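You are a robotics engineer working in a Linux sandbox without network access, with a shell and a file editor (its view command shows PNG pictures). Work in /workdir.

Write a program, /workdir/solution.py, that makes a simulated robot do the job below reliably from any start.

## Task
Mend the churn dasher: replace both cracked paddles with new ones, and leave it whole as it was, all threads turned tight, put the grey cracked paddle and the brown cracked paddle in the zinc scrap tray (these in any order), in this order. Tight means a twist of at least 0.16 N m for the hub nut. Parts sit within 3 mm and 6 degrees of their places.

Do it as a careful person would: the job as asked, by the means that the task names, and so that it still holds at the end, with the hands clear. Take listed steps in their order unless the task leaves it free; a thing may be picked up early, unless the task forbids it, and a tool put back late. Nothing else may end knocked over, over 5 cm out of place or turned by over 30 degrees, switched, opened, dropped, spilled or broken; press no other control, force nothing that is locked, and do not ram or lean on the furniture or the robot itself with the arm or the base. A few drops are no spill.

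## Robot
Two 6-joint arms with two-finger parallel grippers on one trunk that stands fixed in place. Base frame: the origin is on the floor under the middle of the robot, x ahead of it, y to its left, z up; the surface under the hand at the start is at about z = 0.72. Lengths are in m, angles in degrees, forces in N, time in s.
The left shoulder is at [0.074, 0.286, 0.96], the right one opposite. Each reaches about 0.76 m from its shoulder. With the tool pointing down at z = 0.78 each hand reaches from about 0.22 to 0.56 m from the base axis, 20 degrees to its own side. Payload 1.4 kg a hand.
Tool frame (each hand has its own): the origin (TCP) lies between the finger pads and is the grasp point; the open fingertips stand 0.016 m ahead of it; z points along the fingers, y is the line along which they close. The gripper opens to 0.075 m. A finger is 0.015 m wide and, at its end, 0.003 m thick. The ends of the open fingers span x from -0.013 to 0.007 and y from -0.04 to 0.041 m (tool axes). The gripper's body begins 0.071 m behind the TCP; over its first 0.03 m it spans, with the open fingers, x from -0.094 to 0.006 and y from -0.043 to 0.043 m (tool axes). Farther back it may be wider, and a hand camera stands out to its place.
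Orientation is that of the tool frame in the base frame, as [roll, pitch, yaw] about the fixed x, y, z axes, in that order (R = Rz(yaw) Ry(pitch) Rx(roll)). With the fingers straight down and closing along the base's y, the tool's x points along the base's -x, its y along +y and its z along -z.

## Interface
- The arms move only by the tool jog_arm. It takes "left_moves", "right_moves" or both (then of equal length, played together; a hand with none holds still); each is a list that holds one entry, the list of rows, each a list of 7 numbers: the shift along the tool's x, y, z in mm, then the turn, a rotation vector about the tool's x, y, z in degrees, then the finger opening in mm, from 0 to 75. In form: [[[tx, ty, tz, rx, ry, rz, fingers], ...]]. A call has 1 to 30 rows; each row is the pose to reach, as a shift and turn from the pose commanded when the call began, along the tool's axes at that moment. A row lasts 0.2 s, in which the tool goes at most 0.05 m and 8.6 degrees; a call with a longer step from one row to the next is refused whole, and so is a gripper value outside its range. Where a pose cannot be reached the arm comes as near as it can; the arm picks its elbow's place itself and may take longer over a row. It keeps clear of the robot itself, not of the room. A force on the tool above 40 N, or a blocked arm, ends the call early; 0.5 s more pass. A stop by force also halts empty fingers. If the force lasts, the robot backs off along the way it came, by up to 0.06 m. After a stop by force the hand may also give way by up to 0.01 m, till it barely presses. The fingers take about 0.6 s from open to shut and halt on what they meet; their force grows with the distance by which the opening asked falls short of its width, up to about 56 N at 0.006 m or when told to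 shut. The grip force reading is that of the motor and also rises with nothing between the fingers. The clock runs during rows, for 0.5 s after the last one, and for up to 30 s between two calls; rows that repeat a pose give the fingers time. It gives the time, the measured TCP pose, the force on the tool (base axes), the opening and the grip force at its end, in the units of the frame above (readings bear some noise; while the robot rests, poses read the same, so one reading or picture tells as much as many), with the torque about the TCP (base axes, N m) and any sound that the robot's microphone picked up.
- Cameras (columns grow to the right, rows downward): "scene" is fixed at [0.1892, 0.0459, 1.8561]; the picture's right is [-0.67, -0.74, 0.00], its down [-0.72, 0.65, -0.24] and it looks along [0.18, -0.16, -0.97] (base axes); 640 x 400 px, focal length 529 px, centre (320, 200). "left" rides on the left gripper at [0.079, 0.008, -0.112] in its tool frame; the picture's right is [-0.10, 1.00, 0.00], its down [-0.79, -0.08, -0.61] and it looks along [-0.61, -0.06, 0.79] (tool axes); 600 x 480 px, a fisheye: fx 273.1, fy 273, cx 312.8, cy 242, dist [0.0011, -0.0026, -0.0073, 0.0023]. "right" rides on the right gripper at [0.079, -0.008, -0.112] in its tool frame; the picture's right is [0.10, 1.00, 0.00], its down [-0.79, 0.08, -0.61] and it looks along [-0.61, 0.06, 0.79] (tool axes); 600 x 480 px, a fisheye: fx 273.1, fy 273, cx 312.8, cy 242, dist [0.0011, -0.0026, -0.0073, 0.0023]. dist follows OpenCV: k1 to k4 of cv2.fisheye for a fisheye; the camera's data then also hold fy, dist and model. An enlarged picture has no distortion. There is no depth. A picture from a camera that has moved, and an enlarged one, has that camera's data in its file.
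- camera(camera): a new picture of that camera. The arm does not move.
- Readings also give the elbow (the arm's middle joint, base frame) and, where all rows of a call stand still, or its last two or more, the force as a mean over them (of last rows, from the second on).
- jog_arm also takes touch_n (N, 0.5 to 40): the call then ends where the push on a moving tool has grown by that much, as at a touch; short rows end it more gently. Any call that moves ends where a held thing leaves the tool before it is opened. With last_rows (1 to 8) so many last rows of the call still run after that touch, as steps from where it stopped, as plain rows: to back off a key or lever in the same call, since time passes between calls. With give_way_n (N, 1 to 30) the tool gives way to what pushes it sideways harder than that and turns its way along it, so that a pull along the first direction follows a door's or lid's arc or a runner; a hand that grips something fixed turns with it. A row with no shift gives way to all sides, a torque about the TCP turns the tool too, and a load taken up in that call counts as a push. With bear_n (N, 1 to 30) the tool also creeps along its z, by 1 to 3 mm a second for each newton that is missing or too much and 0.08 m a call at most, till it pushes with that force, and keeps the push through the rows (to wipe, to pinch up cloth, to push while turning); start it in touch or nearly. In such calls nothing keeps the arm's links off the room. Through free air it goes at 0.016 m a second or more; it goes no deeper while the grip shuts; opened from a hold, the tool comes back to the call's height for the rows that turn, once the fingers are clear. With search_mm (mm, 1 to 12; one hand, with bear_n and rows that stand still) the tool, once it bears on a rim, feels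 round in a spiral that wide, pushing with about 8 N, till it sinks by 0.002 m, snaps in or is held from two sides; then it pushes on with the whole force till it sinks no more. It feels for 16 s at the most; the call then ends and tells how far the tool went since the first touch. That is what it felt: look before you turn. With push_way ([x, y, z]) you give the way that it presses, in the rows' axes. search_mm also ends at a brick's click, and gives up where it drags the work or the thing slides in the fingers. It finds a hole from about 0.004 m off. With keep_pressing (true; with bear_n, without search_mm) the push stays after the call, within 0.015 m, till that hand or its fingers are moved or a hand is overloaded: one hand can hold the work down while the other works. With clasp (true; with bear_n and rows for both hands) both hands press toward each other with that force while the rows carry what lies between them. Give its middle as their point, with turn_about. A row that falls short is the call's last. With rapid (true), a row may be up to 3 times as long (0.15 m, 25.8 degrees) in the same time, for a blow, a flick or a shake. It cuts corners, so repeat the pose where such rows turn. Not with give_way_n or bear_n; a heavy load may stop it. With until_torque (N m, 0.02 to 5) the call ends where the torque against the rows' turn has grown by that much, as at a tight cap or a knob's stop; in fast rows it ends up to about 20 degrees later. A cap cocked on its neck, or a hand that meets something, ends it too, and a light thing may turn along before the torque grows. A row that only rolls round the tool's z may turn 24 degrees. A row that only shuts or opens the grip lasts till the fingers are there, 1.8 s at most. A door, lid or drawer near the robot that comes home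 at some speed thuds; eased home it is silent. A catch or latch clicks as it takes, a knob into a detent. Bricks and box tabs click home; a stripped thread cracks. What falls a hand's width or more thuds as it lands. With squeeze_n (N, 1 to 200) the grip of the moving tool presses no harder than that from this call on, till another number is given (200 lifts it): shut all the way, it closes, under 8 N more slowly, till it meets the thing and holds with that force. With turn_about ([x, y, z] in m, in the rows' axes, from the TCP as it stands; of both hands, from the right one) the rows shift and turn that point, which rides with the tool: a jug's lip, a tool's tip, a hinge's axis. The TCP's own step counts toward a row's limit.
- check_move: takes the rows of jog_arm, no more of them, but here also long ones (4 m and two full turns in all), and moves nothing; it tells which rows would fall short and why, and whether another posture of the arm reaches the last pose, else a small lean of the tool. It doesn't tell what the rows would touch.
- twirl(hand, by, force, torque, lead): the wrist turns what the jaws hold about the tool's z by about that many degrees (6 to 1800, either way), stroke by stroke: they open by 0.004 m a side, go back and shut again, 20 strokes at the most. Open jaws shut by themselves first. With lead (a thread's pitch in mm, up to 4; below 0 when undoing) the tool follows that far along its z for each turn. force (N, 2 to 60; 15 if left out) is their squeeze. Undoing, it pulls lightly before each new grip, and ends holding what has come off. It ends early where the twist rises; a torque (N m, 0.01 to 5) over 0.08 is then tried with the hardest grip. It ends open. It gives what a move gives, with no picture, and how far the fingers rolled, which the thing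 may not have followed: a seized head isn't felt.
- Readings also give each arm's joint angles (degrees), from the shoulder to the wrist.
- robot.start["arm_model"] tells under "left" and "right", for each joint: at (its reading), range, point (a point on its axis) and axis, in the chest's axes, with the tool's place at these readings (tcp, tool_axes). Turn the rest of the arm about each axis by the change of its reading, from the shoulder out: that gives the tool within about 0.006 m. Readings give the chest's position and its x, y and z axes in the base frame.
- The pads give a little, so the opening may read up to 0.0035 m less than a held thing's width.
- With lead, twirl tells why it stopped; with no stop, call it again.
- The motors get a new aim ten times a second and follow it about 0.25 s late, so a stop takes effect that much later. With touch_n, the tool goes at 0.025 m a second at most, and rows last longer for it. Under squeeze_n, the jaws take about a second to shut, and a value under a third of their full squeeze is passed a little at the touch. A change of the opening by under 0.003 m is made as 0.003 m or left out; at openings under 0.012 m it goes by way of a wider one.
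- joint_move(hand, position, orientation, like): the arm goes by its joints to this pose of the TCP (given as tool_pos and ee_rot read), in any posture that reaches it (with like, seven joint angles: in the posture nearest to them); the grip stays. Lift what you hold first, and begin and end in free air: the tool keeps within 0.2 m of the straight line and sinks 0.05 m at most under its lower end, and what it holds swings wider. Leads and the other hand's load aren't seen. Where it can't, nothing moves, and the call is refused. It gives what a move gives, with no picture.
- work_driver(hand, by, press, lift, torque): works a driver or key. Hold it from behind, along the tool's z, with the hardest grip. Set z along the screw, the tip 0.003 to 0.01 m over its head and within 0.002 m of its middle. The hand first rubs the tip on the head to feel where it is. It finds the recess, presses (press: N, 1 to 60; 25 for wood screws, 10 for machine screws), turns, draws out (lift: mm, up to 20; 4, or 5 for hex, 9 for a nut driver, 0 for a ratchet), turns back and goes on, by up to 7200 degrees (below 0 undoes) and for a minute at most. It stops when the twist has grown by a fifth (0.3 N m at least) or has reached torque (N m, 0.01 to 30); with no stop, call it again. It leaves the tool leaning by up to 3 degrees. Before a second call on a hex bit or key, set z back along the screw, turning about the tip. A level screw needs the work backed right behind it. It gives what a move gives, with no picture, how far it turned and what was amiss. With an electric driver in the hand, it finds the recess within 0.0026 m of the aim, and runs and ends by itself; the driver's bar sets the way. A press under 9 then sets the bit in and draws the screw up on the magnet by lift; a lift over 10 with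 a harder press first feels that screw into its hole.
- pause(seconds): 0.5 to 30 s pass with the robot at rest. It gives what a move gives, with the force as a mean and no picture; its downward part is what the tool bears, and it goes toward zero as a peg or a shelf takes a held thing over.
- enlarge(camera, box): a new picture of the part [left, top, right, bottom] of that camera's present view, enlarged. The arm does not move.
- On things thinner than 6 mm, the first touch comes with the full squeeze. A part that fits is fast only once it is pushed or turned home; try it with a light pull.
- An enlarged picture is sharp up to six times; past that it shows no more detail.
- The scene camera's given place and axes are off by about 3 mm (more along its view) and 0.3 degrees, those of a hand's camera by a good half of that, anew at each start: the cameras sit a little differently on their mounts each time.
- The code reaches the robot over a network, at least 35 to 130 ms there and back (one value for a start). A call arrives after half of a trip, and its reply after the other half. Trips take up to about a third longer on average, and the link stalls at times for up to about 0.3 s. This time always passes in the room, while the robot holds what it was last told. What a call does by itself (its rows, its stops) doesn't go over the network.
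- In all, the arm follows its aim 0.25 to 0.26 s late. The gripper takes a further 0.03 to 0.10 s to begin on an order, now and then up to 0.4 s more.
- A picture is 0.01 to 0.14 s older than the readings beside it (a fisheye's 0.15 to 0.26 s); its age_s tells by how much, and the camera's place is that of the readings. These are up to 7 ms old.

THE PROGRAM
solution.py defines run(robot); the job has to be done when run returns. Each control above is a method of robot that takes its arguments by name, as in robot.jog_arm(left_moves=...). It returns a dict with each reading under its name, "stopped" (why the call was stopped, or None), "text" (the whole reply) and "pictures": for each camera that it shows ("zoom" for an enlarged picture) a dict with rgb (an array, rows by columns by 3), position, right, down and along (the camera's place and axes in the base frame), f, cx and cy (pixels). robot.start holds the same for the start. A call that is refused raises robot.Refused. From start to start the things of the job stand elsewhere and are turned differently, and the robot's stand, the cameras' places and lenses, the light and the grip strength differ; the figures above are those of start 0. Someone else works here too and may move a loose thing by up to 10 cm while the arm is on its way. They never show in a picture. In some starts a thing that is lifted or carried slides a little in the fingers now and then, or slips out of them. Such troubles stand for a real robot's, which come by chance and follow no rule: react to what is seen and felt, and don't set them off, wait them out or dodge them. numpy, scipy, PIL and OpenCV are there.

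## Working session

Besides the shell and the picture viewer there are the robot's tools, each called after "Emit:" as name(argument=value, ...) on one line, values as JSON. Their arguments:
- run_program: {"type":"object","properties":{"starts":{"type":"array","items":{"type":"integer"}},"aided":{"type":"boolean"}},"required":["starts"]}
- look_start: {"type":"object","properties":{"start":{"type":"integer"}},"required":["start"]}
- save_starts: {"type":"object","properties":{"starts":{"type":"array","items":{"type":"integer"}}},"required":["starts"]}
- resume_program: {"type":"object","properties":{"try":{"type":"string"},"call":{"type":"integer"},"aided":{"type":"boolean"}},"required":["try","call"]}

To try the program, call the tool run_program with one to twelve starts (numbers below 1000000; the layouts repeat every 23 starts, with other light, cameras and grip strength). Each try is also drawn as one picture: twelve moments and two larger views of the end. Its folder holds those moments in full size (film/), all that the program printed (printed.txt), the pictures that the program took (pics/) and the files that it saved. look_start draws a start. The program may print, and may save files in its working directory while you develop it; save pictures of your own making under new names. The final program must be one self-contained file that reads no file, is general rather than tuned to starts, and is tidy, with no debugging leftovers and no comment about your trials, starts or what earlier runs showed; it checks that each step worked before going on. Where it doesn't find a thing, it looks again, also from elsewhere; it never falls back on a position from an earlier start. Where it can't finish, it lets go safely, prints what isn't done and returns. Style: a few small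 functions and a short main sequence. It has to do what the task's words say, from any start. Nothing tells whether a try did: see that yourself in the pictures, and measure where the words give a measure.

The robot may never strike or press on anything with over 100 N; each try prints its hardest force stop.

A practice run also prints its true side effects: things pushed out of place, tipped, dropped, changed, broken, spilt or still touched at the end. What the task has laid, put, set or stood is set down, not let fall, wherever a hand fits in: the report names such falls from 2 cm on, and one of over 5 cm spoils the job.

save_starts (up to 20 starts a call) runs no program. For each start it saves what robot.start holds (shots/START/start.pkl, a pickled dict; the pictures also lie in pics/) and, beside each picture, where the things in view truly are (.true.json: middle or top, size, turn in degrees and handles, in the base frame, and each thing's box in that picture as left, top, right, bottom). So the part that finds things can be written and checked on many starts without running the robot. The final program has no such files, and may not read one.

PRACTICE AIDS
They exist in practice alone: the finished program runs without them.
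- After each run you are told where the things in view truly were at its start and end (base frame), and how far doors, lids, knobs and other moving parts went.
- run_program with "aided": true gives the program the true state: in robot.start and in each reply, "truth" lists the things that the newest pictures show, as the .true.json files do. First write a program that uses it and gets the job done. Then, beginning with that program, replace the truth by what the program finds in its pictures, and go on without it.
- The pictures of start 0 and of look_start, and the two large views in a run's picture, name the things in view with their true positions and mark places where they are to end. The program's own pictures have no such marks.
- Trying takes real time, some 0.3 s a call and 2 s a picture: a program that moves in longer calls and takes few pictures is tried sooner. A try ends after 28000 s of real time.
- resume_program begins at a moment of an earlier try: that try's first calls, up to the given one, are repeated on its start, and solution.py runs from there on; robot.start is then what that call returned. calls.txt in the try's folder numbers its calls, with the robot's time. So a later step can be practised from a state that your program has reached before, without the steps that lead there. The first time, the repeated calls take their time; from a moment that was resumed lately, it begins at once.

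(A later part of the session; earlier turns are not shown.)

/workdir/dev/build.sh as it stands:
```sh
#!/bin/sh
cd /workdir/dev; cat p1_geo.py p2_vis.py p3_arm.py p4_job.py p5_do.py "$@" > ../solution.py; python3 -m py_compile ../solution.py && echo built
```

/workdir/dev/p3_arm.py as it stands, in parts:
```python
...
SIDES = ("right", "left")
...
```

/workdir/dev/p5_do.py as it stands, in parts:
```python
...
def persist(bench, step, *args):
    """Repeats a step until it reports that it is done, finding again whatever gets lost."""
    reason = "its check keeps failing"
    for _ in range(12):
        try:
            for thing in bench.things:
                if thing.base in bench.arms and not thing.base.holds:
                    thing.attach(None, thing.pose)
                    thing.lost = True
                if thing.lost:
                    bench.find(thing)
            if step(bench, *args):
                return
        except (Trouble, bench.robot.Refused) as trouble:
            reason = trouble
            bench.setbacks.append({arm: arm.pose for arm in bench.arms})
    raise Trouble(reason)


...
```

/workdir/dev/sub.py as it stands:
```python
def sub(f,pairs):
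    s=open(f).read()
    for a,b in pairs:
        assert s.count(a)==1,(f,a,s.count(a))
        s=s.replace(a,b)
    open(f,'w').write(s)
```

```bash
cd /workdir/dev; cat p3_arm.py
```

```text
# ---------------------------------------------------------------- arms

SIDES = ("right", "left")
UPPER_ARM, FOREARM, WRIST, TOOL = 0.264, 0.2522, 0.0741, np.array([0.044, 0.0, 0.166])
LIMITS = np.array([(-140, 140), (-88, 118), (14, 161), (-74, 102), (-88, 88), (-118, 118)])
# for each joint: its play, the lead that its friction takes, and how fast that lead builds up
BACKLASH = np.array([0.18, 0.04, 0.02, 0.04, 0.08, 0.07])
FRICTION = np.array([0.43, 0.85, 0.65, 0.46, 0.58, 0.47])
ONSET = np.array([8, 10, 6, 1.5, 5, 2.5])
# balls (x, y, z, radius) that stand for a finger, the rest of the hand and the forearm
FINGER_BALLS = np.array([(x, thickness / 2, z, thickness / 2) for z, back, thickness in [
    (0.004, -0.008, 0.004), (-0.005, -0.014, 0.0055), (-0.014, -0.02, 0.007), (-0.024, -0.03, 0.0105),
    (-0.034, -0.04, 0.014), (-0.046, -0.0575, 0.017), (-0.058, -0.075, 0.02)]
    for x in (0.005 - thickness / 2, back)])
HAND_BALLS = np.array(
    [(x, y, -0.076, 0.006) for x in (-0.09, -0.044, 0.002) for y in (-0.04, 0.04)]
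    + [(-0.044, 0, -0.12, 0.055), (-0.044, 0, -0.175, 0.05), (0.035, 0, -0.13, 0.018), (0.082, 0, -0.12, 0.03)])
FOREARM_BALLS = np.array([(0, 0, 0, 0.055), (0, 0, -0.07, 0.05)])
FINGER = solid([(0.007, -0.0005, 0.017), (-0.003, -0.0005, 0.017), (0.007, 0.004, 0.017),
                (0.008, -0.0005, -0.07), (0.008, 0.02, -0.06), (-0.08, 0, -0.07), (-0.08, 0.012, -0.07)])
Sight = namedtuple("Sight", "anchor joints seen covariance")


def hand_balls(opening):
    finger = FINGER_BALLS + (0, opening / 2000, 0, 0)
    return np.r_[finger, finger * (1, -1, 1, 1), HAND_BALLS]


def hover(hand):
    """The pose from which a hand sees what it is about to grasp, or has let go."""
    return shift(z=0.04) @ hand @ shift(z=-0.02)


def forearm_pose(joints):
    """The pose of the forearm's end in the shoulder's frame."""
    yaw, shoulder, elbow = np.moveaxis(joints, -1, 0)[:3]
    upper_arm = turn("z", yaw) @ shift(0.02) @ turn("y", shoulder) @ shift(z=UPPER_ARM)
    return upper_arm @ turn("y", elbow) @ shift(z=FOREARM)


def tool_pose(joints):
    wrist, side, roll = np.moveaxis(joints, -1, 0)[3:]
    return forearm_pose(joints) @ turn("y", wrist) @ shift(z=WRIST) @ turn("x", side) @ turn("z", roll) @ shift(*TOOL)


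def joint_angles(pose):
    """The inverse of tool_pose."""
    x, y, z = np.moveaxis(pose[..., :3, 3] - pose[..., :3, :3] @ TOOL, -1, 0)
    yaw = np.arctan2(y, x)
    axes = turn("z", -np.degrees(yaw)) @ pose
    pitch = np.arctan2(axes[..., 0, 2], axes[..., 2, 2]) % (2 * np.pi)
    out, up = np.hypot(x, y) - 0.02 - WRIST * np.sin(pitch), z - WRIST * np.cos(pitch)
    cos = (out ** 2 + up ** 2 - UPPER_ARM ** 2 - FOREARM ** 2) / (2 * UPPER_ARM * FOREARM)
    elbow = np.arccos(cos.clip(-1, 1))
    shoulder = np.arctan2(out, up) - np.arctan2(FOREARM * np.sin(elbow), UPPER_ARM + FOREARM * cos)
    return np.degrees(np.stack([
        yaw, shoulder, elbow, pitch - shoulder - elbow, -np.arcsin(axes[..., 1, 2].clip(-1, 1)),
        np.arctan2(axes[..., 1, 0], axes[..., 1, 1])], -1))


def tool_slopes(joints):
    """The tool's motion in its own frame for each joint's turn and each motion of the shoulder."""
    back = inv(tool_pose(joints))
    return np.c_[to_vector(back @ tool_pose(joints + np.degrees(1e-4) * np.eye(6))).T / 1e-4, adjoint(back)]


def paced(path, rows):
    """Samples a path of joint angles whose pieces take so many rows each, easing in and out."""
    along = np.r_[0, np.cumsum(rows + 1e-6)]
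    parts = np.linspace(0, 1, int(1.3 * along[-1]) + 2)[1:]
    parts = (parts - 0.3 * np.sin(2 * np.pi * parts) / (2 * np.pi)) * along[-1]
    return np.transpose([np.interp(parts, along, column) for column in path.T])


class Arm:
    """One arm. Its poses are true ones: readings corrected by the calibration."""

    def __init__(self, robot, side, state, adrift):
        self.robot, self.side, self.state = robot, side, state
        self.adrift = adrift  # the sides whose commanded pose is known only roughly, as both are after a stop
        sign = 1 if side == "left" else -1
        self.lens = robot.start["pictures"][side]
        self.given_shoulder = self.shoulder = shift(0.06, 0.3 * sign, 0.96)
        self.given_mount = self.mount = inv(self.read()) @ picture_pose(self.lens)
        self.offsets, self.sights = np.zeros(6), []
        self.home = hand_pose((0.24, 0.5 * sign, 0.98), 180 + 30 * sign, 0)
        self.command, self.bias = self.motors, np.zeros(6)  # bias: what the joints lag by even in free air
        self.opening, self.holds, self.still = 75, None, True

    def reading(self, name):
        return np.array(self.state[f"{self.side}_{name}"], float)

    def read(self):
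        pose = shift(*self.reading("tool_pos"))
        pose[:3, :3] = Rotation.from_euler("xyz", self.reading("ee_rot"), degrees=True).as_matrix()
        return pose

    @property
    def motors(self):
        return joint_angles(inv(self.given_shoulder) @ self.read())

    @property
    def joints(self):
        motors = self.motors
        return motors - (0.7 * (self.command - self.bias - motors)).clip(-BACKLASH, BACKLASH)

    @property
    def pose(self):
        return self.forward(self.joints)

    def forward(self, joints):
        return self.shoulder @ tool_pose(joints + self.offsets)

    def inverse(self, pose):
        return joint_angles(inv(self.shoulder) @ pose) - self.offsets

    def margin(self, pose):
        """How far the joints stay from their limits; below 0 the pose is out of reach."""
        low, high = LIMITS[:, 0] - self.offsets.clip(None, 0), LIMITS[:, 1] - self.offsets.clip(0)
        joints = self.inverse(pose)
        return np.minimum(joints - low, high - joints).min(-1)

    def bearing(self, point):
        """The heading from a point toward this arm's shoulder."""
        x, y = self.shoulder[:2, 3] - point[:2]
        return np.degrees(np.arctan2(y, x))

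    def calibrate(self, anchor, seen, covariance):
        """Refits the joints' offsets, the shoulder and the camera's mount to all sights of standing things."""
        self.sights.append(Sight(anchor, self.joints, seen, covariance))
        anchors = list(dict.fromkeys(id(sight.anchor) for sight in self.sights))
        deviations = np.r_[np.radians([0.7, 0.8, 0.8, 3, 2.5, 4]), 0.012, 0.007, 0.005, np.radians([0.4, 0.6, 0.1]),
                           [0.0015] * 3, np.radians([0.25] * 3), [0.05, 0.05, 0.3] * len(anchors)]
        tip = np.zeros((3, len(deviations)))  # the readings are best in the middle of the work space
        tip[:, :12] = tool_slopes(joint_angles(hand_pose((0.36, 0, -0.16), 180, 0)))[:3] / 0.002
        stiffness, sag = np.diag(deviations ** -2.0) + tip.T @ tip, np.zeros(len(deviations))
        sag[[1, 10]] = np.radians([1.1, -1])  # the upper arm droops, which a tilt of the shoulder offsets
        values = sag
        for _ in range(3):
            information, pull = stiffness.copy(), stiffness @ (sag - values)
            for sight in self.sights:
                in_tool = self.given_mount @ to_pose(values[12:18]) @ sight.seen
                joints, first = sight.joints + np.degrees(values[:6]), 18 + 3 * anchors.index(id(sight.anchor))
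                x, y, yaw = values[first:first + 3]
                slopes = np.zeros((6, len(values)))
                slopes[:, :18] = np.c_[adjoint(inv(in_tool)) @ tool_slopes(joints), adjoint(inv(sight.seen))]
                slopes[[0, 1, 5], range(first, first + 3)] = -1
                pose = self.given_shoulder @ to_pose(values[6:12]) @ tool_pose(joints) @ in_tool
                gap = to_vector(inv(pose) @ sight.anchor @ to_pose((x, y, 0, 0, 0, yaw)))
                weighted = slopes.T @ inv(sight.covariance + seen_from(inv(in_tool), spread(0.0006, 0.25)))
                information, pull = information + weighted @ slopes, pull + weighted @ gap
            values = values + solve(information, pull)
        self.offsets, self.shoulder = np.degrees(values[:6]), self.given_shoulder @ to_pose(values[6:12])
        self.mount = self.given_mount @ to_pose(values[12:18])

    def view(self, points, cover):
        """An enlarged picture from the hand's camera that shows these points."""
        if not self.still:
            self.state.update(self.robot.pause(seconds=0.5))
            self.still = True
        pose = self.pose @ self.mount
        rays = moved(inv(pose), points)
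        off_axis = norm(rays[:, :2], axis=1)[:, None] + 1e-9
        angles = np.arctan2(off_axis, rays[:, 2:]).clip(0, 0.8)
        pixels = rays[:, :2] / off_axis * angles * self.lens["f"] + (self.lens["cx"], self.lens["cy"])
        picture = enlarged(self.robot, self.side, pixels)
        finger = put(shift(y=self.reading("opening") / 2), FINGER)
        fingers = join(finger, put(np.diag([1.0, -1, 1, 1]), finger))
        return View(picture, pose, join(put(self.pose, fingers), *cover))

    def note(self, reply, aim):
        """Takes in the reply to a move; tells whether the move was stopped or fell short."""
        self.state.update(reply)
        stopped = reply["stopped"] or "out of reach" in reply["text"]
        self.command, self.still = self.motors + self.bias if stopped else aim, False
        self.adrift.update(SIDES if stopped else ())
        return stopped

    def play(self, aims, opening=None, **options):
        """Commands these joint angles, a row each; tells whether the move ended early."""
        if opening not in (None, self.opening):
            self.opening, aims = opening, np.r_[[self.command], aims]
        for first in range(0, len(aims), 30):
            steps = to_vector(inv(tool_pose(self.command)) @ tool_pose(aims[first:first + 30]))
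            rows = [step + [self.opening] for step in (steps * np.repeat([1e3, 180 / np.pi], 3)).tolist()]
            reply = self.robot.jog_arm(**{f"{self.side}_moves": [rows]}, **options)
            stopped = self.note(reply, aims[first + len(rows) - 1])
            if self.holds and self.reading("opening") < self.holds - 0.004:
                self.holds = None
                raise Trouble(f"a part slipped out of the {self.side} hand")
            if stopped:
                return True
        return False

    def follow(self, joints, opening=None, **options):
        """Runs through these joint angles, a row each, leading each joint by what its friction takes."""
        leads = [(self.command - self.bias - self.joints).clip(-FRICTION, FRICTION)]
        for step in np.diff(joints, axis=0, prepend=[self.joints]):
            leads.append((leads[-1] + ONSET * step).clip(-FRICTION, FRICTION))
        return self.play(joints + self.bias + leads[1:], opening, **options)

    def learn(self, pose):
        """Takes note of how far a move through free air has ended from its aim."""
        if self.side not in self.adrift and alike(self.pose, pose, 0.008, 5):
            self.bias = (self.bias + (0.4 * (self.inverse(pose) - self.joints)).clip(-0.3, 0.3)).clip(-1, 1)

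    def push(self, pose, speed=0.06, **options):
        """Aims straight at a pose, whatever the hand bears against."""
        if self.margin(pose) < -2:
            raise Trouble(f"the {self.side} arm cannot reach {pose[:3, 3].round(3)}")
        start = self.pose
        way, (distance, angle) = to_vector(inv(start) @ pose), apart(start, pose)
        path = self.inverse(start @ [to_pose(part * way) for part in np.linspace(0, 1, 21)])
        rows = (abs(np.diff(path, axis=0)).max(1) / (80 * speed)).clip(max(distance / (0.2 * speed), angle / 4) / 20)
        return self.follow(paced(path, rows), **options)

    def move(self, pose, speed=0.06, within=0.003, tries=2):
        """Goes straight to a pose and makes up for what the soft joints leave."""
        for _ in range(tries):
            if self.push(pose, speed):
                raise Trouble(f"the {self.side} hand met something")
            self.learn(pose)
            if alike(self.pose, pose, within, 1000 * within):
                return

    def descend(self, pose):
        """Lowers the hand to a pose in stages; tells whether it got there."""
        for stage in shift(z=[0.036, 0.018, 0]) @ pose:
            self.move(stage, within=0.002)
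            if self.pose[2, 3] > stage[2, 3] + 0.006:
                return False
        return True

    def sweep(self, path, opening=None, pace=15, **options):
        """Runs along a finely sampled path of joint angles, each joint by `pace` a row at most."""
        poses = self.forward(path)
        distances, angles = apart(poses[:-1], poses[1:])
        rows = np.max([distances / 0.04, angles / 22, (abs(np.diff(path, axis=0)) / pace).max(1)], axis=0)
        return self.follow(paced(path, rows), opening, rapid=True, **options)

    def back_off(self):
        """Draws the hand straight up and then back, as far as it reaches."""
        for ways in shift(z=[0.03, 0.02, 0.01]) @ self.pose, hover(self.pose)[None]:
            for way in ways[self.margin(ways) > 0][:1]:
                self.push(way, 0.08)

    def fingers(self, opening):
        """Sets the fingers and gives the opening that they reach."""
        self.holds, self.opening = None, opening
        self.play(self.command[None])
        return self.reading("opening")

    def go_home(self):
        """Sends the arm home by its joints, after which the commanded pose is known."""
        angles = Rotation.from_matrix(self.home[:3, :3]).as_euler("xyz", degrees=True)
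        reply = self.robot.joint_move(hand=self.side, position=self.home[:3, 3].tolist(),
                                      orientation=angles.tolist(), like=self.reading("joint angles").tolist())
        self.adrift.discard(self.side)
        self.note(reply, joint_angles(inv(self.given_shoulder) @ self.home))
```

```bash
cd /workdir/dev; cat p4_job.py; cat rec.py; cat sub.py; cat lg.sh
```

```text
# ---------------------------------------------------------------- the bench

LIKELY, SURE = 0.33, 0.45  # scores of a fit


class Thing:
    """Something of a kind. Its place is relative to its base: another thing, a hand or None."""

    def __init__(self, name, kind, place=None, base=None):
        self.name, self.kind, self.place, self.base = name, kind, place, base
        self.anchor, self.grasp, self.lost = None, None, place is None

    @property
    def pose(self):
        return self.base.pose @ self.place if self.base else self.place

    def attach(self, base, pose):
        self.base, self.place, self.lost = base, inv(base.pose) @ pose if base else pose, False

    def balls(self, pose=np.eye(4), scale=1):
        """Points on its first box, as balls without a radius."""
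        middle, half = self.kind.boxes[0]
        steps = np.linspace(-scale, scale, 5)
        points = np.array(list(product(steps, (-scale, scale), steps))) * half
        return np.c_[moved(pose @ middle, points), np.zeros(len(points))]


def heading(pose):
    return np.degrees(np.arctan2(pose[1, 0], pose[0, 0]))


def level(kind, pose):
    """The nearest pose in which a thing of this kind rests on the table."""
    stance = kind.stances[np.argmax(kind.stances[:, 2, :3] @ pose[2, :3])]
    return shift(*pose[:2, 3], TABLE) @ turn("z", heading(pose @ inv(stance))) @ stance


def upright(pose, shifts, degrees):
    """The covariance of a pose that is unsure by this much along and about the base's axes."""
    return seen_from(inv(pose) @ shift(*pose[:3, 3]), spread(shifts, degrees))


def extent(shape, pose, reach):
    """Points that span a shape and the table around it."""
    around = grid((-reach, reach), (-reach, reach), 0) @ pose
    return moved(around, shape.marks[::5, 0]).reshape(-1, 3)


def clearance(poses, balls, obstacles, furniture=False):
    """How far these balls stay from the obstacles, and from the table and the robot's body, for each pose."""
    points = moved(poses, balls[:, :3]).astype(np.float32)
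    x, z = points[..., 0], points[..., 2]
    gaps = np.minimum(z - TABLE, (z - 0.92).clip(x - 0.173, x - 0.13)) if furniture else np.ones_like(x)
    for thing in obstacles:
        for pose, half in thing.kind.boxes:
            local = abs(moved(inv(thing.pose @ pose).astype(np.float32), points))
            outside = np.maximum(local[..., 0] - half[0], local[..., 1] - half[1])
            gaps = np.minimum(gaps, np.maximum(outside, local[..., 2] - half[2]))
    return (gaps - balls[:, 3]).min(-1)


def arm_clearance(arm, hands, balls, obstacles):
    forearms = arm.shoulder @ forearm_pose(arm.inverse(hands) + arm.offsets)
    return np.minimum(clearance(hands, balls, obstacles, True), clearance(forearms, FOREARM_BALLS, obstacles))


class Bench:
    """What stands on the table, and how to see it and to move among it."""

    def __init__(self, robot):
        self.robot, state, self.adrift = robot, dict(robot.start), set(SIDES)
        self.arms = [Arm(robot, side, state, self.adrift) for side in SIDES]
        self.hub, self.rest = Thing("dasher", HUB), Thing("paddle rest", REST)
        self.tray, self.nut = Thing("scrap tray", TRAY), Thing("hub nut", NUT, NUT_SEAT, self.hub)
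        self.fitted = [Thing("paddle", PADDLE, slot, self.hub) for slot in HUB_SLOTS]
        self.new = [Thing("new paddle", PADDLE, slot, self.rest) for slot in REST_SLOTS]
        self.things = [self.hub, self.tray, self.rest, self.nut, *self.fitted, *self.new]
        self.cracked, self.slots = [], []
        self.setbacks = []  # for each failed attempt, the poses of the hands

    def parts(self, base):
        return [thing for thing in self.things if thing.base is base and not thing.lost]

    def others(self, *skip):
        return [thing for thing in self.things if thing not in skip and thing.base not in skip
                and not thing.lost and not getattr(thing.base, "lost", False)]

    def shape(self, thing):
        """A thing together with its parts; what lies loose in the tray only hides it."""
        parts = [put(part.place, part.kind.shape) for part in self.parts(thing)]
        return join(thing.kind.shape, *(map(blank, parts) if thing is self.tray else parts))

    def cover(self, thing):
        return [put(other.pose, blank(other.kind.shape)) for other in self.others(thing)]

    def balls(self, arm, opening):
        return np.concatenate([hand_balls(opening)] + [part.balls(part.place) for part in self.parts(arm)])

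    def withdraw(self, arms):
        for arm in arms:
            if not alike(arm.pose, arm.home, 0.04, 20):
                self.swing(arm, arm.home)
            if arm.side in self.adrift:
                arm.go_home()

    def swing(self, arm, pose, opening=None):
        """Takes a hand to a pose on the lowest arc that keeps clear."""
        balls = self.balls(arm, max(opening or 0, 1000 * arm.reading("opening")))
        start, goal, parts = arm.joints, arm.inverse(pose), np.linspace(0, 1, 60)
        arch, across = 1 - (2 * parts - 1) ** 4, parts ** 2 * (3 - 2 * parts)
        tips, lifts = np.array(list(product(range(0, 45, 6), (0, 0.03, 0.06, 0.1)))).T
        tipped = start + np.outer(across, goal - start) - np.outer(tips, arch)[..., None] * np.eye(6)[1]
        poses = shift(z=np.outer(lifts, arch)) @ arm.forward(tipped)
        paths, gaps = arm.inverse(poses), arm_clearance(arm, poses, balls, self.others(arm))
        unfit = (arm.margin(poses[:, 3:-3]).min(1) < 4) | (abs(paths - tipped).max((1, 2)) > 40)
        risks = ((1 - gaps / 0.035).clip(0) ** 3 + 20 * (1 - gaps / 0.009).clip(0)).sum(1)
        if arm.sweep(paths[np.argmin(risks + tips / 40 + 5 * lifts + 1e6 * unfit)], opening):
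            raise Trouble(f"the {arm.side} arm met something")
        arm.learn(pose)

    def travel(self, arm, pose, opening=None):
        """Takes a hand to a pose, with the other arm out of the way."""
        if arm.margin(pose) < 0:
            raise Trouble(f"the {arm.side} arm cannot reach {pose[:3, 3].round(3)}")
        self.withdraw(other for other in self.arms if other is not arm or arm.side in self.adrift)
        self.swing(arm, pose, opening)

    def overlook(self, arm, point, side=0):
        """Brings a hand's camera over a point, turned by `side` from the arm's own direction."""
        side += 20 * np.sin(2.4 * len(self.setbacks))  # after a setback it looks from elsewhere
        for back, lean in product((0, 0.05, 0.1, 0.2), (15, 25, 35, 50, 0)):
            pose = hand_pose(point, arm.bearing(point) + side, lean) @ shift(z=-back)
            if arm.margin(pose) > 7 and arm_clearance(arm, pose, self.balls(arm, 75), self.others(arm)) > 0.025:
                return self.travel(arm, pose, None if arm.holds else 75)
        raise Trouble(f"the {arm.side} hand cannot get a view of {point.round(3)}")

    def look(self, arm, thing, reach=0.02):
        """Finds a thing near where it is thought to be and gives the view; else the thing is lost."""
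        shape, pose, middle = self.shape(thing), thing.pose, shift(*thing.pose[:3, 3])
        standing, doubt = thing in (self.hub, self.rest), [0] if arm.sights else [0, -4, 4, -8, 8]
        tilts = arm.pose @ turn("x", doubt)[:, None, None] @ turn("y", doubt)[:, None] @ inv(arm.pose)
        guesses = tilts @ middle @ turn("z", (0, -8, 8)) @ inv(middle) @ pose
        view = arm.view(extent(shape, pose, reach), self.cover(thing))
        prior = seen_from(inv(pose) @ arm.pose, spread(0.0015, 0.7) if arm.sights else spread(0.004, 3.5))
        prior += upright(pose, (reach / 2, reach / 2, 0.001), (0.5, 0.5, 5))
        fit = view.locate(shape, guesses.reshape(-1, 4, 4), prior, reach)
        if fit.score < (SURE if standing else LIKELY):
            thing.lost = True
            raise Trouble(f"the {thing.name} is not where it was")
        seen = inv(view.pose) @ fit.pose
        if standing:
            if thing.anchor is None or len(arm.sights) > 2 and not alike(pose, fit.pose, 0.01, 5):
                thing.anchor = level(thing.kind, fit.pose)
            arm.calibrate(thing.anchor, seen, fit.covariance)
        view.pose = arm.pose @ arm.mount
        if thing.base is not self.hub:
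            thing.attach(thing.base, view.pose @ seen)
        return view

    def gauge(self, arm, part, seat):
        """Measures how far a part stands above its seat on the hub."""
        shape, pose = part.kind.shape, self.hub.pose @ seat
        view = arm.view(np.r_[extent(shape, pose, 0), extent(shape, shift(z=0.02) @ pose, 0)], self.cover(part))
        prior = spread((0.0007, 0.0007, 0.015), 1)
        fit = best(view.fit(shape, start, pose, prior) for start in pose @ shift(z=np.arange(0, 0.02, 0.0027)))
        if fit.score < 0.25:
            part.lost = True
            raise Trouble(f"the {part.name} is not on the dasher")
        height = (inv(pose) @ fit.pose)[2, 3]
        part.base, part.place = self.hub, shift(z=max(height, 0)) @ seat
        return height

    def inspect(self, arm, part):
        """Measures how a held part lies between the fingers, where it may have slid down and swung."""
        view = arm.view(extent(part.kind.shape, part.pose, 0.005), [])
        shape, pose = part.kind.shape, part.pose
        prior = seen_from(inv(part.place), spread((0.004, 0.0015, 0.004), (1, 7, 1))) + upright(pose, 0.007 * UP, 0)
        swung = arm.pose @ turn("y", np.arange(-15, 16, 3)) @ part.place
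        slid = (shift(z=np.arange(-0.018, 0.007, 0.003))[:, None] @ swung).reshape(-1, 4, 4)
        starts = [pose, arm.pose @ inv(part.grasp.pose), *view.search(shape, slid, 0.01, 10)]
        fits = [view.fit(shape, start, pose, prior) for start in starts]
        fits += [view.fit(shape, start, pose, prior) for start in view.ranges(pose) @ best(fits).pose]
        fit = best(fits) if best(fits).score > fits[0].score + 0.04 else fits[0]
        if fit.score > LIKELY:
            part.attach(arm, fit.pose)

    def from_above(self, points, cover):
        """An enlarged picture from the scene camera that shows these points."""
        lens = self.robot.start["pictures"]["scene"]
        rays = moved(inv(picture_pose(lens)), points)
        picture = enlarged(self.robot, "scene", rays[:, :2] / rays[:, 2:] * lens["f"] + (lens["cx"], lens["cy"]))
        return View(picture, picture_pose(picture), join(FINGER, *cover))

    def outlooks(self, thing):
        """Ever more ways to view the table, with the places in each where a lost thing may be."""
        last = (shift(0.45) if thing.place is None else thing.pose)[:2, 3].clip((0.28, -0.45), (0.56, 0.45))
        spots = sorted(product((0.32, 0.52), (-0.4, -0.2, 0, 0.2, 0.4)), key=lambda spot: norm(spot - last))
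        for k, ((x, y), side) in enumerate([(last, 0), (last, 50), (last, -50)] + [(spot, 0) for spot in spots]):
            if k == (1 if thing.kind.grasps else 0):
                self.withdraw(self.arms)
                yield self.from_above, np.arange(0.29, 0.75, 0.11), np.arange(-0.55, 0.6, 0.11)
            arm = self.arms[int(y > 0)]
            self.overlook(arm, np.array([x, y, TABLE + 0.2]), side)
            yield arm.view, *np.add.outer((x, y), np.linspace(-0.16, 0.16, 5))

    def find(self, thing):
        """Searches the table for a thing, and checks the likeliest places in enlarged pictures."""
        kind, shape = thing.kind, self.shape(thing)
        half = 180 / sum(kind.twins[:, 2, 2] > 0)
        yaws = np.arange(-half, half, 10) + (0 if thing.place is None else heading(thing.pose))

        def settle(view, places, reach, keep, *starts):
            view.wary = True
            fits = [view.fit(shape, start, start, upright(start, (0.01, 0.01, 0.003), (1.5, 1.5, 8)))
                    for start in [*starts, *view.search(shape, places, reach, keep)]]
            gaps = [clearance(fit.pose, thing.balls(scale=0.7), self.others(thing)) for fit in fits]
            return sorted((fit for fit, gap in zip(fits, gaps) if gap > -0.004), key=lambda fit: -fit.score)

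        for camera, xs, ys in self.outlooks(thing):
            places = shift(z=TABLE) @ grid(xs, ys, yaws, kind.stances)
            wide = camera(places[:, :3, 3], self.cover(thing))
            for guess in settle(wide, places, 0.55 * (xs[1] - xs[0]), 8)[:3]:
                close = camera(extent(shape, guess.pose, 0.02), self.cover(thing))
                turned = shift(z=TABLE) @ grid(*guess.pose[:2, 3], yaws, kind.stances)
                fits = settle(close, turned, 0.025, 4, guess.pose)
                if fits and fits[0].score > SURE:
                    thing.anchor = None
                    return thing.attach(None, level(kind, fits[0].pose))
        raise Trouble(f"the {thing.name} is nowhere to be seen")


import pickle as _pk, traceback as _tb
MAX_TROUBLES, MAX_TIME, STOP_AT = 8, 1300, None
class _Abort(Exception): pass
def _strip(r):
    r = dict(r)
    if r.get('pictures'): r['pictures'] = {n: dict(p, rgb=p['rgb'].shape) for n, p in r['pictures'].items()}
    return r
class _Rec:
    def __init__(s, robot):
        s._r, s.start, s.Refused, s.log, s.t, s.troubles = robot, robot.start, robot.Refused, [('start', {}, _strip(robot.start))], 0, 0
    def __getattr__(s, name):
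        def call(**k):
            if s.t > MAX_TIME or s.troubles > MAX_TROUBLES or (STOP_AT and len(s.log) > STOP_AT): raise _Abort()
            try: r = getattr(s._r, name)(**k)
            except s.Refused as e:
                s.log.append((name, k, str(e))); print('REFUSED', str(e)[:200]); s.troubles += 1; raise
            s.log.append((name, k, _strip(r))); s.t = r.get('time_s', s.t)
            return r
        return call
_run = run
def run(robot):
    rec = _Rec(robot)
    def note(self, *a):
        Exception.__init__(self, *a); rec.troubles += 1; print('!', len(rec.log), round(rec.t), *a)
    Trouble.__init__ = note
    try: _run(rec)
    except _Abort: print('aborted')
    except Exception: print(_tb.format_exc()[-600:])
    print('calls', len(rec.log), 't', rec.t)
    _pk.dump(rec.log, open('rec.pkl', 'wb'))
def sub(f,pairs):
    s=open(f).read()
    for a,b in pairs:
        assert s.count(a)==1,(f,a,s.count(a))
        s=s.replace(a,b)
    open(f,'w').write(s)
#!/bin/sh
# lg.sh RUN from to : log lines between call numbers
awk -v a=$2 -v b=$3 '{ if ($1 ~ /^[0-9]+$/) n=$1; if (n>=a && n<=b) print }' /workdir/runs/$1/log.txt | sed -e 's/ cpu [0-9.]*//' -e 's/ mount (.*//' -e 's/TRUE-EST/T-E/' -e 's/  */ /g' -e 's/stopped in row/STOP/' | cut -c1-${4:-215}
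```

```bash
cd /workdir/dev; cat p1_geo.py p2_vis.py
```

```text
"""Mends the churn dasher, then lays the cracked paddles in the scrap tray.

Things are found by fitting their edges to the pictures, and each look through a
hand's camera also refines that arm's calibration. A part that no single grasp can
take to its goal is set down on the table on the way and grasped anew.
Lengths are in m, angles in degrees, and a pose is a 4 x 4 matrix.
"""
from collections import namedtuple
from itertools import product

import cv2
import numpy as np
from numpy.linalg import inv, norm, solve
from scipy.spatial import ConvexHull
from scipy.spatial.transform import Rotation

TABLE = 0.72
HUB_TOP, STUD_TOP = 0.1343, 0.150
NUT_HEIGHT, NUT_FLANGE, NUT_PITCH, THREAD = 0.024, 0.0065, 0.00125, 0.008
UP = np.array([0.0, 0.0, 1.0])


class Trouble(Exception):
    """A step did not work."""


# ---------------------------------------------------------------- poses

def shift(x=0.0, y=0.0, z=0.0):
    point = np.stack(np.broadcast_arrays(x, y, z), -1)
    pose = np.zeros(point.shape[:-1] + (4, 4)) + np.eye(4)
    pose[..., :3, 3] = point
    return pose


def turn(axis, degrees):
    i, j = {"x": (1, 2), "y": (2, 0), "z": (0, 1)}[axis]
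    cos, sin = np.cos(np.radians(degrees)), np.sin(np.radians(degrees))
    pose = np.zeros(np.shape(degrees) + (4, 4)) + np.eye(4)
    pose[..., i, i], pose[..., i, j], pose[..., j, i], pose[..., j, j] = cos, -sin, sin, cos
    return pose


def to_pose(vector):
    """The pose for a shift and a rotation vector (radians)."""
    pose = np.eye(4)
    pose[:3, :3], pose[:3, 3] = cv2.Rodrigues(np.array(vector[3:], float))[0], vector[:3]
    return pose


def to_vector(pose):
    return np.concatenate([pose[..., :3, 3], Rotation.from_matrix(pose[..., :3, :3]).as_rotvec()], -1)


def moved(pose, points):
    return points @ np.swapaxes(pose[..., :3, :3], -1, -2) + pose[..., None, :3, 3]


def apart(a, b):
    """The distance and the angle between two poses."""
    gap = inv(a) @ b
    cos = (np.trace(gap, axis1=-2, axis2=-1) - 2) / 2
    return norm(gap[..., :3, 3], axis=-1), np.degrees(np.arccos(cos.clip(-1, 1)))


def alike(a, b, distance, angle):
    gaps = apart(a, b)
    return (gaps[0] < distance) & (gaps[1] < angle)


def spread(shifts, degrees):
    """A pose's covariance from its deviations along and about each axis."""
    return np.diag(np.r_[np.ones(3) * shifts, np.ones(3) * np.radians(degrees)] ** 2)


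def adjoint(pose):
    """Takes a small motion given in the frame `pose` to the parent frame."""
    axes = pose[:3, :3]
    return np.block([[axes, np.cross(pose[:3, 3], axes.T).T], [np.zeros((3, 3)), axes]])


def seen_from(frame, covariance):
    return adjoint(frame) @ covariance @ adjoint(frame).T


def grid(xs, ys, yaws, stances=(np.eye(4),)):
    """Each stance at each place and heading."""
    x, y, yaw = np.meshgrid(xs, ys, yaws)
    return ((shift(x, y) @ turn("z", yaw)).reshape(-1, 1, 4, 4) @ stances).reshape(-1, 4, 4)


def hand_pose(point, yaw, lean):
    """Fingers down, camera toward `yaw`, the wrist leaning to the camera's side."""
    return shift(*point) @ turn("z", yaw) @ turn("x", 180) @ turn("y", -lean)


# ---------------------------------------------------------------- shapes

# marks: rows of a point on an edge, the edge's direction and its two faces' normals
# smooth: marks that show only on the outline; solids: convex bodies that hide marks
Shape = namedtuple("Shape", "marks smooth solids")


def solid(corners):
    planes = np.unique(ConvexHull(corners).equations.round(6), axis=0)
    return Shape(np.zeros((0, 4, 3)), np.zeros(0, bool), [planes])


def block(outline, bottom, top):
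    return solid([(x, y, z) for x, y in outline[::1 + len(outline) // 20] for z in (bottom, top)])


def edges(outline, bottom, top, which="top bottom sides", round_=False, pace=0.004):
    """Marks along the edges of an upright prism."""
    outline = np.c_[outline, np.zeros(len(outline))]
    sides = np.roll(outline, -1, 0) - outline
    normals = np.cross(sides, UP) / norm(sides, axis=1)[:, None]
    marks, smooth = [], []
    for k, (corner, side, normal) in enumerate(zip(outline, sides, normals)):
        lines = {"top": (corner + top * UP, side, UP),
                 "bottom": (corner + bottom * UP, side, -UP),
                 "sides": (corner + bottom * UP, (top - bottom) * UP, normals[k - 1])}
        for name in which.split():
            start, line, other = lines[name]
            count = max(1, round(norm(line) / min(pace, pace if round_ else norm(line) / 5)))
            marks += [(start + line * (i + 1) / (count + 1), line / norm(line), normal, other)
                      for i in range(count)]
            smooth += [round_ and name == "sides"] * count
    return Shape(np.array(marks), np.array(smooth), [])


def prism(outline, bottom, top, *args, **options):
    return join(edges(outline, bottom, top, *args, **options), block(outline, bottom, top))


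def ring(radius, count=12):
    """The edge of a hole in a face that looks up."""
    points = np.c_[circle(1, count), np.zeros(count)]
    marks = [(radius * point, np.cross(UP, point), UP, UP) for point in points]
    return Shape(np.array(marks), np.zeros(count, bool), [])


def circle(radius, count):
    angles = np.arange(count) * 2 * np.pi / count
    return radius * np.c_[np.cos(angles), np.sin(angles)]


def strip(x0, x1, width):
    return [(x0, -width / 2), (x1, -width / 2), (x1, width / 2), (x0, width / 2)]


def mirrored(half):
    return [(x, -y) for x, y in half] + half[::-1]


def rounded(length, width, radius):
    centres = np.array(strip(radius - length / 2, length / 2 - radius, width - 2 * radius))
    arc = circle(radius, 12)
    return [centres[k] + arc[(6 + 3 * k + i) % 12] for k in range(4) for i in range(4)]


def put(pose, shape):
    marks = shape.marks @ pose[:3, :3].T
    marks[:, 0] += pose[:3, 3]
    return Shape(marks, shape.smooth, [planes @ inv(pose) for planes in shape.solids])


def join(*shapes):
    return Shape(np.concatenate([shape.marks for shape in shapes]),
                 np.concatenate([shape.smooth for shape in shapes]),
                 [planes for shape in shapes for planes in shape.solids])


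def blank(shape):
    """The shape as something that only hides other things."""
    return Shape(shape.marks[:0], shape.smooth[:0], shape.solids)


# ---------------------------------------------------------------- the things of the job

# boxes: poses and half sizes of what a hand must keep clear of
# stances: how it rests on the table; twins: turns that leave it looking the same
Kind = namedtuple("Kind", "shape boxes stances twins grasps", defaults=[()])
Grasp = namedtuple("Grasp", "pose opening width cost")

TONGUE = [(-0.0312, 0.0058), (-0.0267, 0.0058), (-0.0267, 0.003), (-0.0161, 0.003)]
BLADE = strip(-0.0161, 0.0325, 0.009)
SLOT = [(0.026, 0.005), (0.0202, 0.005), (0.0202, 0.0082), (0.012, 0.0082)]
BODY = [np.linalg.matrix_power([[0, -1], [1, 0]], k) @ corner
        for k in range(4) for corner in [(0.026, -0.026)] + mirrored(SLOT)]


def nut_grasp(lean):
    return hand_pose((0, 0, 0.021), 0, lean) @ shift(z=-0.007)


# A paddle's frame is at its middle, with its T-shaped tongue toward -x.
PADDLE = Kind(
    join(edges(mirrored(TONGUE + [(-0.0161, 0.0045), (0.0325, 0.0045)]), -0.045, 0.045, "top bottom"),
         *[edges(mirrored([end]), -0.045, 0.045, "top bottom", pace=0.0009) for end in (TONGUE[0], BLADE[2])],
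         prism(strip(-0.0325, -0.026, 0.015), -0.035, 0.035, "sides"),
         prism(BLADE, -0.045, 0.045, "sides"),
         block(strip(-0.0312, -0.0267, 0.0116), -0.045, 0.045),
         block(strip(-0.0267, -0.0161, 0.006), -0.045, 0.045),
         *[put(shift(0.0095, -side * 0.0045, z) @ turn("x", side * 90), ring(0.0078))
           for side in (-1, 1) for z in (-0.025, 0, 0.025)]),
    [(shift(), (0.0325, 0.0075, 0.045))],
    np.array([shift(z=0.045), *(shift(z=0.006) @ turn("x", [90, -90]) @ turn("z", [-3, 3]))]),
    turn("x", [0, 180]),
    [Grasp(hand_pose((0.004, 0, 0.031), yaw, lean), 36, 0.009, abs(lean - 20) / 80)
     for yaw in (0, 180) for lean in (0, 10, 20, 30, 40)]
    + [Grasp(hand_pose((0, -0.006 * np.sign(yaw * lean), 0.02), yaw, lean) @ shift(z=-0.016),
             75, 0.065, 0.3) for yaw in (-90, 90) for lean in (-90, -72, -62, -50, 62, 72, 90)])
NUT = Kind(
    join(prism(circle(0.027, 48), 0, NUT_FLANGE, round_=True),
         prism(circle(0.0157, 30), NUT_FLANGE, NUT_HEIGHT, round_=True),
         put(shift(z=NUT_HEIGHT), ring(0.0041)), put(turn("x", 180), ring(0.0041))),
    [(shift(z=NUT_HEIGHT / 2), (0.026, 0.026, NUT_HEIGHT / 2))],
    shift(z=[0]), turn("z", np.arange(0, 360, 15)),
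    [Grasp(nut_grasp(lean), 60, 0.031, abs(lean - 18) / 40) for lean in (8, 18, 26)])
HUB = Kind(
    join(prism(rounded(0.109, 0.109, 0.004), 0, 0.018, round_=True, pace=0.008),
         prism(circle(0.0363, 40), 0.038, 0.044, "top", round_=True),
         prism(circle(0.004, 10), HUB_TOP, STUD_TOP, "sides", round_=True, pace=0.002),
         put(turn("z", 45), join(edges(BODY, 0, HUB_TOP, "top", round_=True, pace=0.002),
                                 prism(strip(-0.026, 0.026, 0.052), 0.044, HUB_TOP, "bottom sides")))),
    [(shift(z=0.01), (0.055, 0.055, 0.01)), (shift(z=0.075), (0.004, 0.004, 0.075)),
     (turn("z", 45) @ shift(z=HUB_TOP / 2), (0.026, 0.026, HUB_TOP / 2))],
    shift(z=[0]), turn("z", [0, 90, 180, 270]))
REST = Kind(
    join(prism(strip(-0.0416, 0.0416, 0.128), 0, 0.011),
         *[put(shift(y=y + side), prism(strip(-0.0115, 0.0355, 0.0085), 0.011, 0.033, "top sides"))
           for y in (-0.03, 0.03) for side in (-0.0094, 0.0094)]),
    [(shift(z=0.006), (0.042, 0.065, 0.006)), (shift(0.012, 0, 0.017), (0.024, 0.044, 0.017))],
    shift(z=[0]), shift(z=[0]))
TRAY = Kind(
    join(edges(rounded(0.2, 0.15, 0.014), 0, 0.03, "top", round_=True, pace=0.006),
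         edges(rounded(0.19, 0.14, 0.012), 0, 0.03, "bottom", round_=True, pace=0.006),
         block(rounded(0.186, 0.136, 0.012), 0, 0.004),
         *[put(wall, block(strip(-0.001, 0.001, length), 0, 0.029))
           for wall, length in [(shift(x), 0.13) for x in (-0.097, 0.097)]
           + [(shift(y=y) @ turn("z", 90), 0.18) for y in (-0.072, 0.072)]]),
    [(shift(z=0.002), (0.1, 0.075, 0.002))]
    + [(shift(x, 0, 0.015), (0.003, 0.075, 0.015)) for x in (-0.097, 0.097)]
    + [(shift(0, y, 0.015), (0.1, 0.003, 0.015)) for y in (-0.072, 0.072)],
    shift(z=[0]), turn("z", [0, 180]))

HUB_SLOTS = turn("z", [45, 135, 225, 315]) @ shift(0.0453, 0, 0.089)
REST_SLOTS = shift(-0.0005, [-0.03, 0.03], 0.0565)
NUT_SEAT = shift(z=HUB_TOP)
TRAY_FLOOR = shift(z=0.004)


# ---------------------------------------------------------------- pictures

Fit = namedtuple("Fit", "pose score covariance surprise")


def picture_pose(picture):
    pose = shift(*picture["position"])
    axes = np.c_[picture["right"], picture["down"], picture["along"]]
    pose[:3, :3] = Rotation.from_matrix(axes).as_matrix()
    return pose


def enlarged(robot, camera, pixels):
    """An enlarged picture of the part of a camera's view that holds these pixels."""
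    size = robot.start["pictures"][camera]["rgb"].shape[1::-1]
    middle, half = (pixels.min(0) + pixels.max(0)) / 2, np.ptp(pixels, axis=0).max() / 2 + 12
    low = np.clip(middle - half, 0, np.subtract(size, 60))
    box = [int(v) for v in np.r_[low, np.clip(middle + half, low + 60, size)]]
    return robot.enlarge(camera=camera, box=box)["pictures"]["zoom"]


def in_sight(points, solids, eye):
    """Which of the points none of the solids hides from `eye`."""
    planes = np.concatenate(solids)
    firsts = np.cumsum([0] + [len(s) for s in solids[:-1]])
    near = points @ planes[:, :3].T + planes[:, 3] + 2e-4
    fall = near - (planes[:, :3] @ eye + planes[:, 3] + 2e-4)
    crossing = near / np.where(np.abs(fall) < 1e-12, -1e-12, fall)
    enters = np.maximum.reduceat(np.where(fall > 1e-12, crossing, 0), firsts, axis=1)
    leaves = np.minimum.reduceat(np.where(fall > 1e-12, 1, crossing), firsts, axis=1)
    return (enters.clip(0) >= leaves.clip(None, 1)).all(1)


def best(fits):
    return max(fits, key=lambda fit: fit.score - 0.004 * fit.surprise)


class View:
    """A picture without distortion, its camera's pose and what hides things in it."""

    def __init__(self, picture, pose, cover):
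        self.rgb, self.pose, self.cover = picture["rgb"], pose, cover
        self.focal, self.centre = picture["f"], np.array([picture["cx"], picture["cy"]]) - 0.5
        self.size = np.array(self.rgb.shape[1::-1])
        self.image = cv2.GaussianBlur(np.log(self.rgb.astype(np.float32) + 12), (0, 0), 0.8)
        self.maps = {}
        self.wary = False  # for a lost thing: most of it has to show, and marks that crowd count once

    def pixels(self, points):
        return points[:, :2] / points[:, 2:].clip(0.01) * self.focal + self.centre

    def colours(self, poses):
        """The picture's colours, on a log scale, at the origins of these poses."""
        pixels = self.pixels((inv(self.pose) @ poses)[..., :3, 3].reshape(-1, 3))
        x, y = pixels.round().astype(int).clip(0, self.size - 1).T
        return self.image[y, x].reshape(*poses.shape[:-2], 3)

    def marks(self, shape, pose):
        """The marks of a shape that show, and how many are needed for a full score."""
        eye = (inv(pose) @ self.pose)[:3, 3]
        facing = np.einsum("nkd,nd->nk", shape.marks[:, 2:], eye - shape.marks[:, 0]) > 0
        marks = shape.marks[np.where(shape.smooth, facing[:, 0] != facing[:, 1], facing.any(1))]
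        marks = marks[in_sight(marks[:, 0], shape.solids, eye)]
        if self.wary:
            points = moved(inv(self.pose) @ pose, marks[:, 0])
            cells = (points[:, :2] / points[:, 2:] * points[:, 2].mean() / 0.004).round()
            marks = marks[np.unique(cells @ (1, 1000), return_index=True)[1]]
        shown = in_sight(moved(pose, marks[:, 0]), self.cover.solids, self.pose[:3, 3])
        return marks[shown], (0.8 if self.wary else 0.35) * len(marks)

    def project(self, marks, pose, border=4):
        """The marks in the camera's frame, their pixels and the edges' normals there."""
        seen = inv(self.pose) @ pose
        points = moved(seen, marks[:, 0])
        pixels = self.pixels(points)
        along = self.pixels(points + 1e-3 * marks[:, 1] @ seen[:3, :3].T) - pixels
        length = norm(along, axis=1) + 1e-9
        keep = ((pixels > border) & (pixels < self.size - 1 - border)).all(1)
        keep &= (points[:, 2] > 0.02) & (length * points[:, 2] > 2.5e-4 * self.focal)
        return points[keep], pixels[keep], (along[:, ::-1] * (1, -1) / length[:, None])[keep]

    def edges(self, pixels, normals, reach):
        """How far along each normal the picture's edge lies, and how clear it is."""
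        step = max(1.0, reach / 3)
        count = int(3 * reach / step) + 4
        across = np.arange(-count, count + 1) * step
        along = normals[:, ::-1] * (1, -1)
        grid = (pixels[:, None, None] + normals[:, None, None] * across[:, None, None]
                + along[:, None, None] * np.arange(-3, 4)[:, None]).astype(np.float32)
        colours = cv2.remap(self.image, grid.reshape(len(pixels), -1, 2), None, cv2.INTER_LINEAR,
                            borderMode=cv2.BORDER_REPLICATE).reshape(*grid.shape[:3], 3).mean(2)
        change = norm(colours[:, 2:] - colours[:, :-2], axis=2)
        before, here, after = change[:, :-2], change[:, 1:-1], change[:, 2:]
        peak = (here >= before) & (here > after)
        bend = np.where(peak, before - 2 * here + after, -1)
        offsets = across[2:-2] + step * 0.5 * (before - after) / bend
        grain = 0.04 + 1.5 * np.percentile(change, 30, axis=1)[:, None]
        weights = peak * here ** 2 / (here ** 2 + grain ** 2) * np.exp(-0.5 * (offsets / reach) ** 2)
        total = weights.sum(1)
        return (weights * offsets).sum(1) / (total + 1e-9), total / (total + 0.3), weights.max(1)

    def fit(self, shape, pose, expected, prior):
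        """Draws the shape's pose onto the picture's edges; `prior` is its covariance about the expected one."""
        start, stiffness = inv(expected), inv(prior)
        for k, reach in enumerate((10, 7, 5, 4, 3, 2, 2, 1.5, 1.2, 1, 1)):
            if k % 4 == 0:
                marks, needed = self.marks(shape, pose)
            points, pixels, normals = self.project(marks, pose)
            if len(points) < 20:
                return Fit(pose, 0.0, prior, 0.0)
            offsets, weights, clear = self.edges(pixels, normals, reach)
            slope = np.c_[normals, -(normals * points[:, :2]).sum(1) / points[:, 2]]
            slope *= self.focal / points[:, 2:]
            jacobian = np.c_[slope, np.cross(points, slope)] @ adjoint(inv(self.pose) @ pose)
            weighted = jacobian.T * weights / (5 * reach ** 2)
            information = weighted @ jacobian + stiffness
            pull = weighted @ offsets - stiffness @ to_vector(start @ pose)
            pose = pose @ to_pose(solve(information, pull))
        gap = to_vector(start @ pose)
        return Fit(pose, clear.sum() / (10 + max(len(clear), needed)), inv(information), gap @ stiffness @ gap)

    def edge_maps(self, cell):
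        """Coarse maps of edge strength for twelve directions."""
        if cell not in self.maps:
            smooth = cv2.GaussianBlur(self.image, (0, 0), 0.45 * cell)
            dx, dy = cv2.Scharr(smooth, -1, 1, 0) / 16, cv2.Scharr(smooth, -1, 0, 1) / 16
            xx, yy, xy = (dx * dx).sum(2), (dy * dy).sum(2), (dx * dy).sum(2)
            strength = np.sqrt(np.hypot(xx - yy, 2 * xy))
            strength /= strength + 0.03 + cv2.blur(strength, (8 * cell, 8 * cell))
            angle = np.arctan2(2 * xy, xx - yy)
            maps = [cv2.GaussianBlur(strength * np.cos(angle - k * np.pi / 6).clip(0) ** 2,
                                     (0, 0), 0.6 * cell)[::cell, ::cell] for k in range(12)]
            self.maps[cell] = np.pad(maps - np.mean(maps, 0), ((0, 0), (60, 60), (60, 60)))
        return self.maps[cell]

    def slide(self, shape, pose, reach, cell):
        """Slides a thing over the table, within reach, to where its outline matches best."""
        marks, needed = self.marks(shape, pose)
        points, pixels, normals = self.project(marks, pose, -10 * cell)
        if len(points) < 20:
            return -1.0, pose
        middle, maps = points.mean(0), self.edge_maps(cell)
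        span = min(48, int(reach * self.focal / middle[2] / cell) + 1)
        windows = np.lib.stride_tricks.sliding_window_view(maps, (2 * span + 1,) * 2, (1, 2))
        way = np.round(np.arctan2(normals[:, 1], normals[:, 0]) * 12 / np.pi).astype(int) % 12
        left, top = (np.round(pixels / cell).astype(int) + 60 - span).T
        match = windows[way, top, left].sum(0) / (10 + max(len(points), needed))
        peak = np.unravel_index(match.argmax(), match.shape)
        offset = (np.array(peak[::-1]) - span) * cell * middle[2] / self.focal
        old, new = np.array([middle, middle + (*offset, 0)]) @ self.pose[:3, :3].T
        return match[peak], shift(*new * (old[2] * new[2] + 1e-3) / (new[2] ** 2 + 1e-3) - old) @ pose

    def search(self, shape, poses, reach, keep):
        """The likeliest poses of a thing, each at the height of one of these and near it."""
        step = 1 if self.wary else 1 + len(shape.marks) // 400
        shape = Shape(shape.marks[::step], shape.smooth[::step], shape.solids)
        distance = norm(poses[:, :3, 3].mean(0) - self.pose[:3, 3])
        cell = int(np.clip(0.0025 * self.focal / distance, 2, 6))
        for count in (4 * keep, keep):
            found, poses = [self.slide(shape, pose, reach, cell) for pose in poses], []
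            near = min(reach / 4, 0.006)
            for _, pose in sorted(found, key=lambda entry: -entry[0]):
                if len(poses) < count and not any(alike(pose, other, near, 1200 * near) for other in poses):
                    poses.append(pose)
            reach = min(reach, 0.025)
        return poses

    def ranges(self, pose):
        """Small shifts of a thing along the line of sight, where a fit is least sure."""
        return shift(*np.outer(pose[:3, 3] - self.pose[:3, 3], (0, -0.02, 0.02, -0.045, 0.045)))

    def locate(self, shape, poses, prior, reach):
        """The best fit of a thing that lies within reach of one of these poses."""
        starts = self.search(shape, (self.ranges(poses[0])[:, None] @ poses).reshape(-1, 4, 4), reach, 6)
        return best(self.fit(shape, start, poses[0], prior) for start in [poses[0]] + starts)
```

```bash
cd /workdir/dev; mkdir -p old/v7; cp p[1-5]_*.py old/v7/; python3 - <<'E'
from sub import sub
sub('p5_do.py',[("""            bench.setbacks.append({arm: arm.pose for arm in bench.arms})
""","""            bench.setbacks.append({arm: arm.pose for arm in bench.arms})
            bench.adrift.update(SIDES)
""")])
E
awk 'length>120' p[1-5]_*.py; ./build.sh rec.py; OMP_NUM_THREADS=1 timeout 500 python3 mock.py 0 15 2>&1 | tail -5
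```

```text
built
0  t 511 calls 237 pics 67 cpu 6.3 clear 9(overlook) link 75 margin 6 huR7 crR8 crR8 neL9 neR8 neL9 neR8 huR9 crR4 crR9 crL2 
15  t 515 calls 260 pics 63 cpu 6.2 clear 9(overlook) link 68 margin 6 huR7 crR9 crL7 neL9 neR8 neL9 neR7 huR9 crL4 crL2 
```

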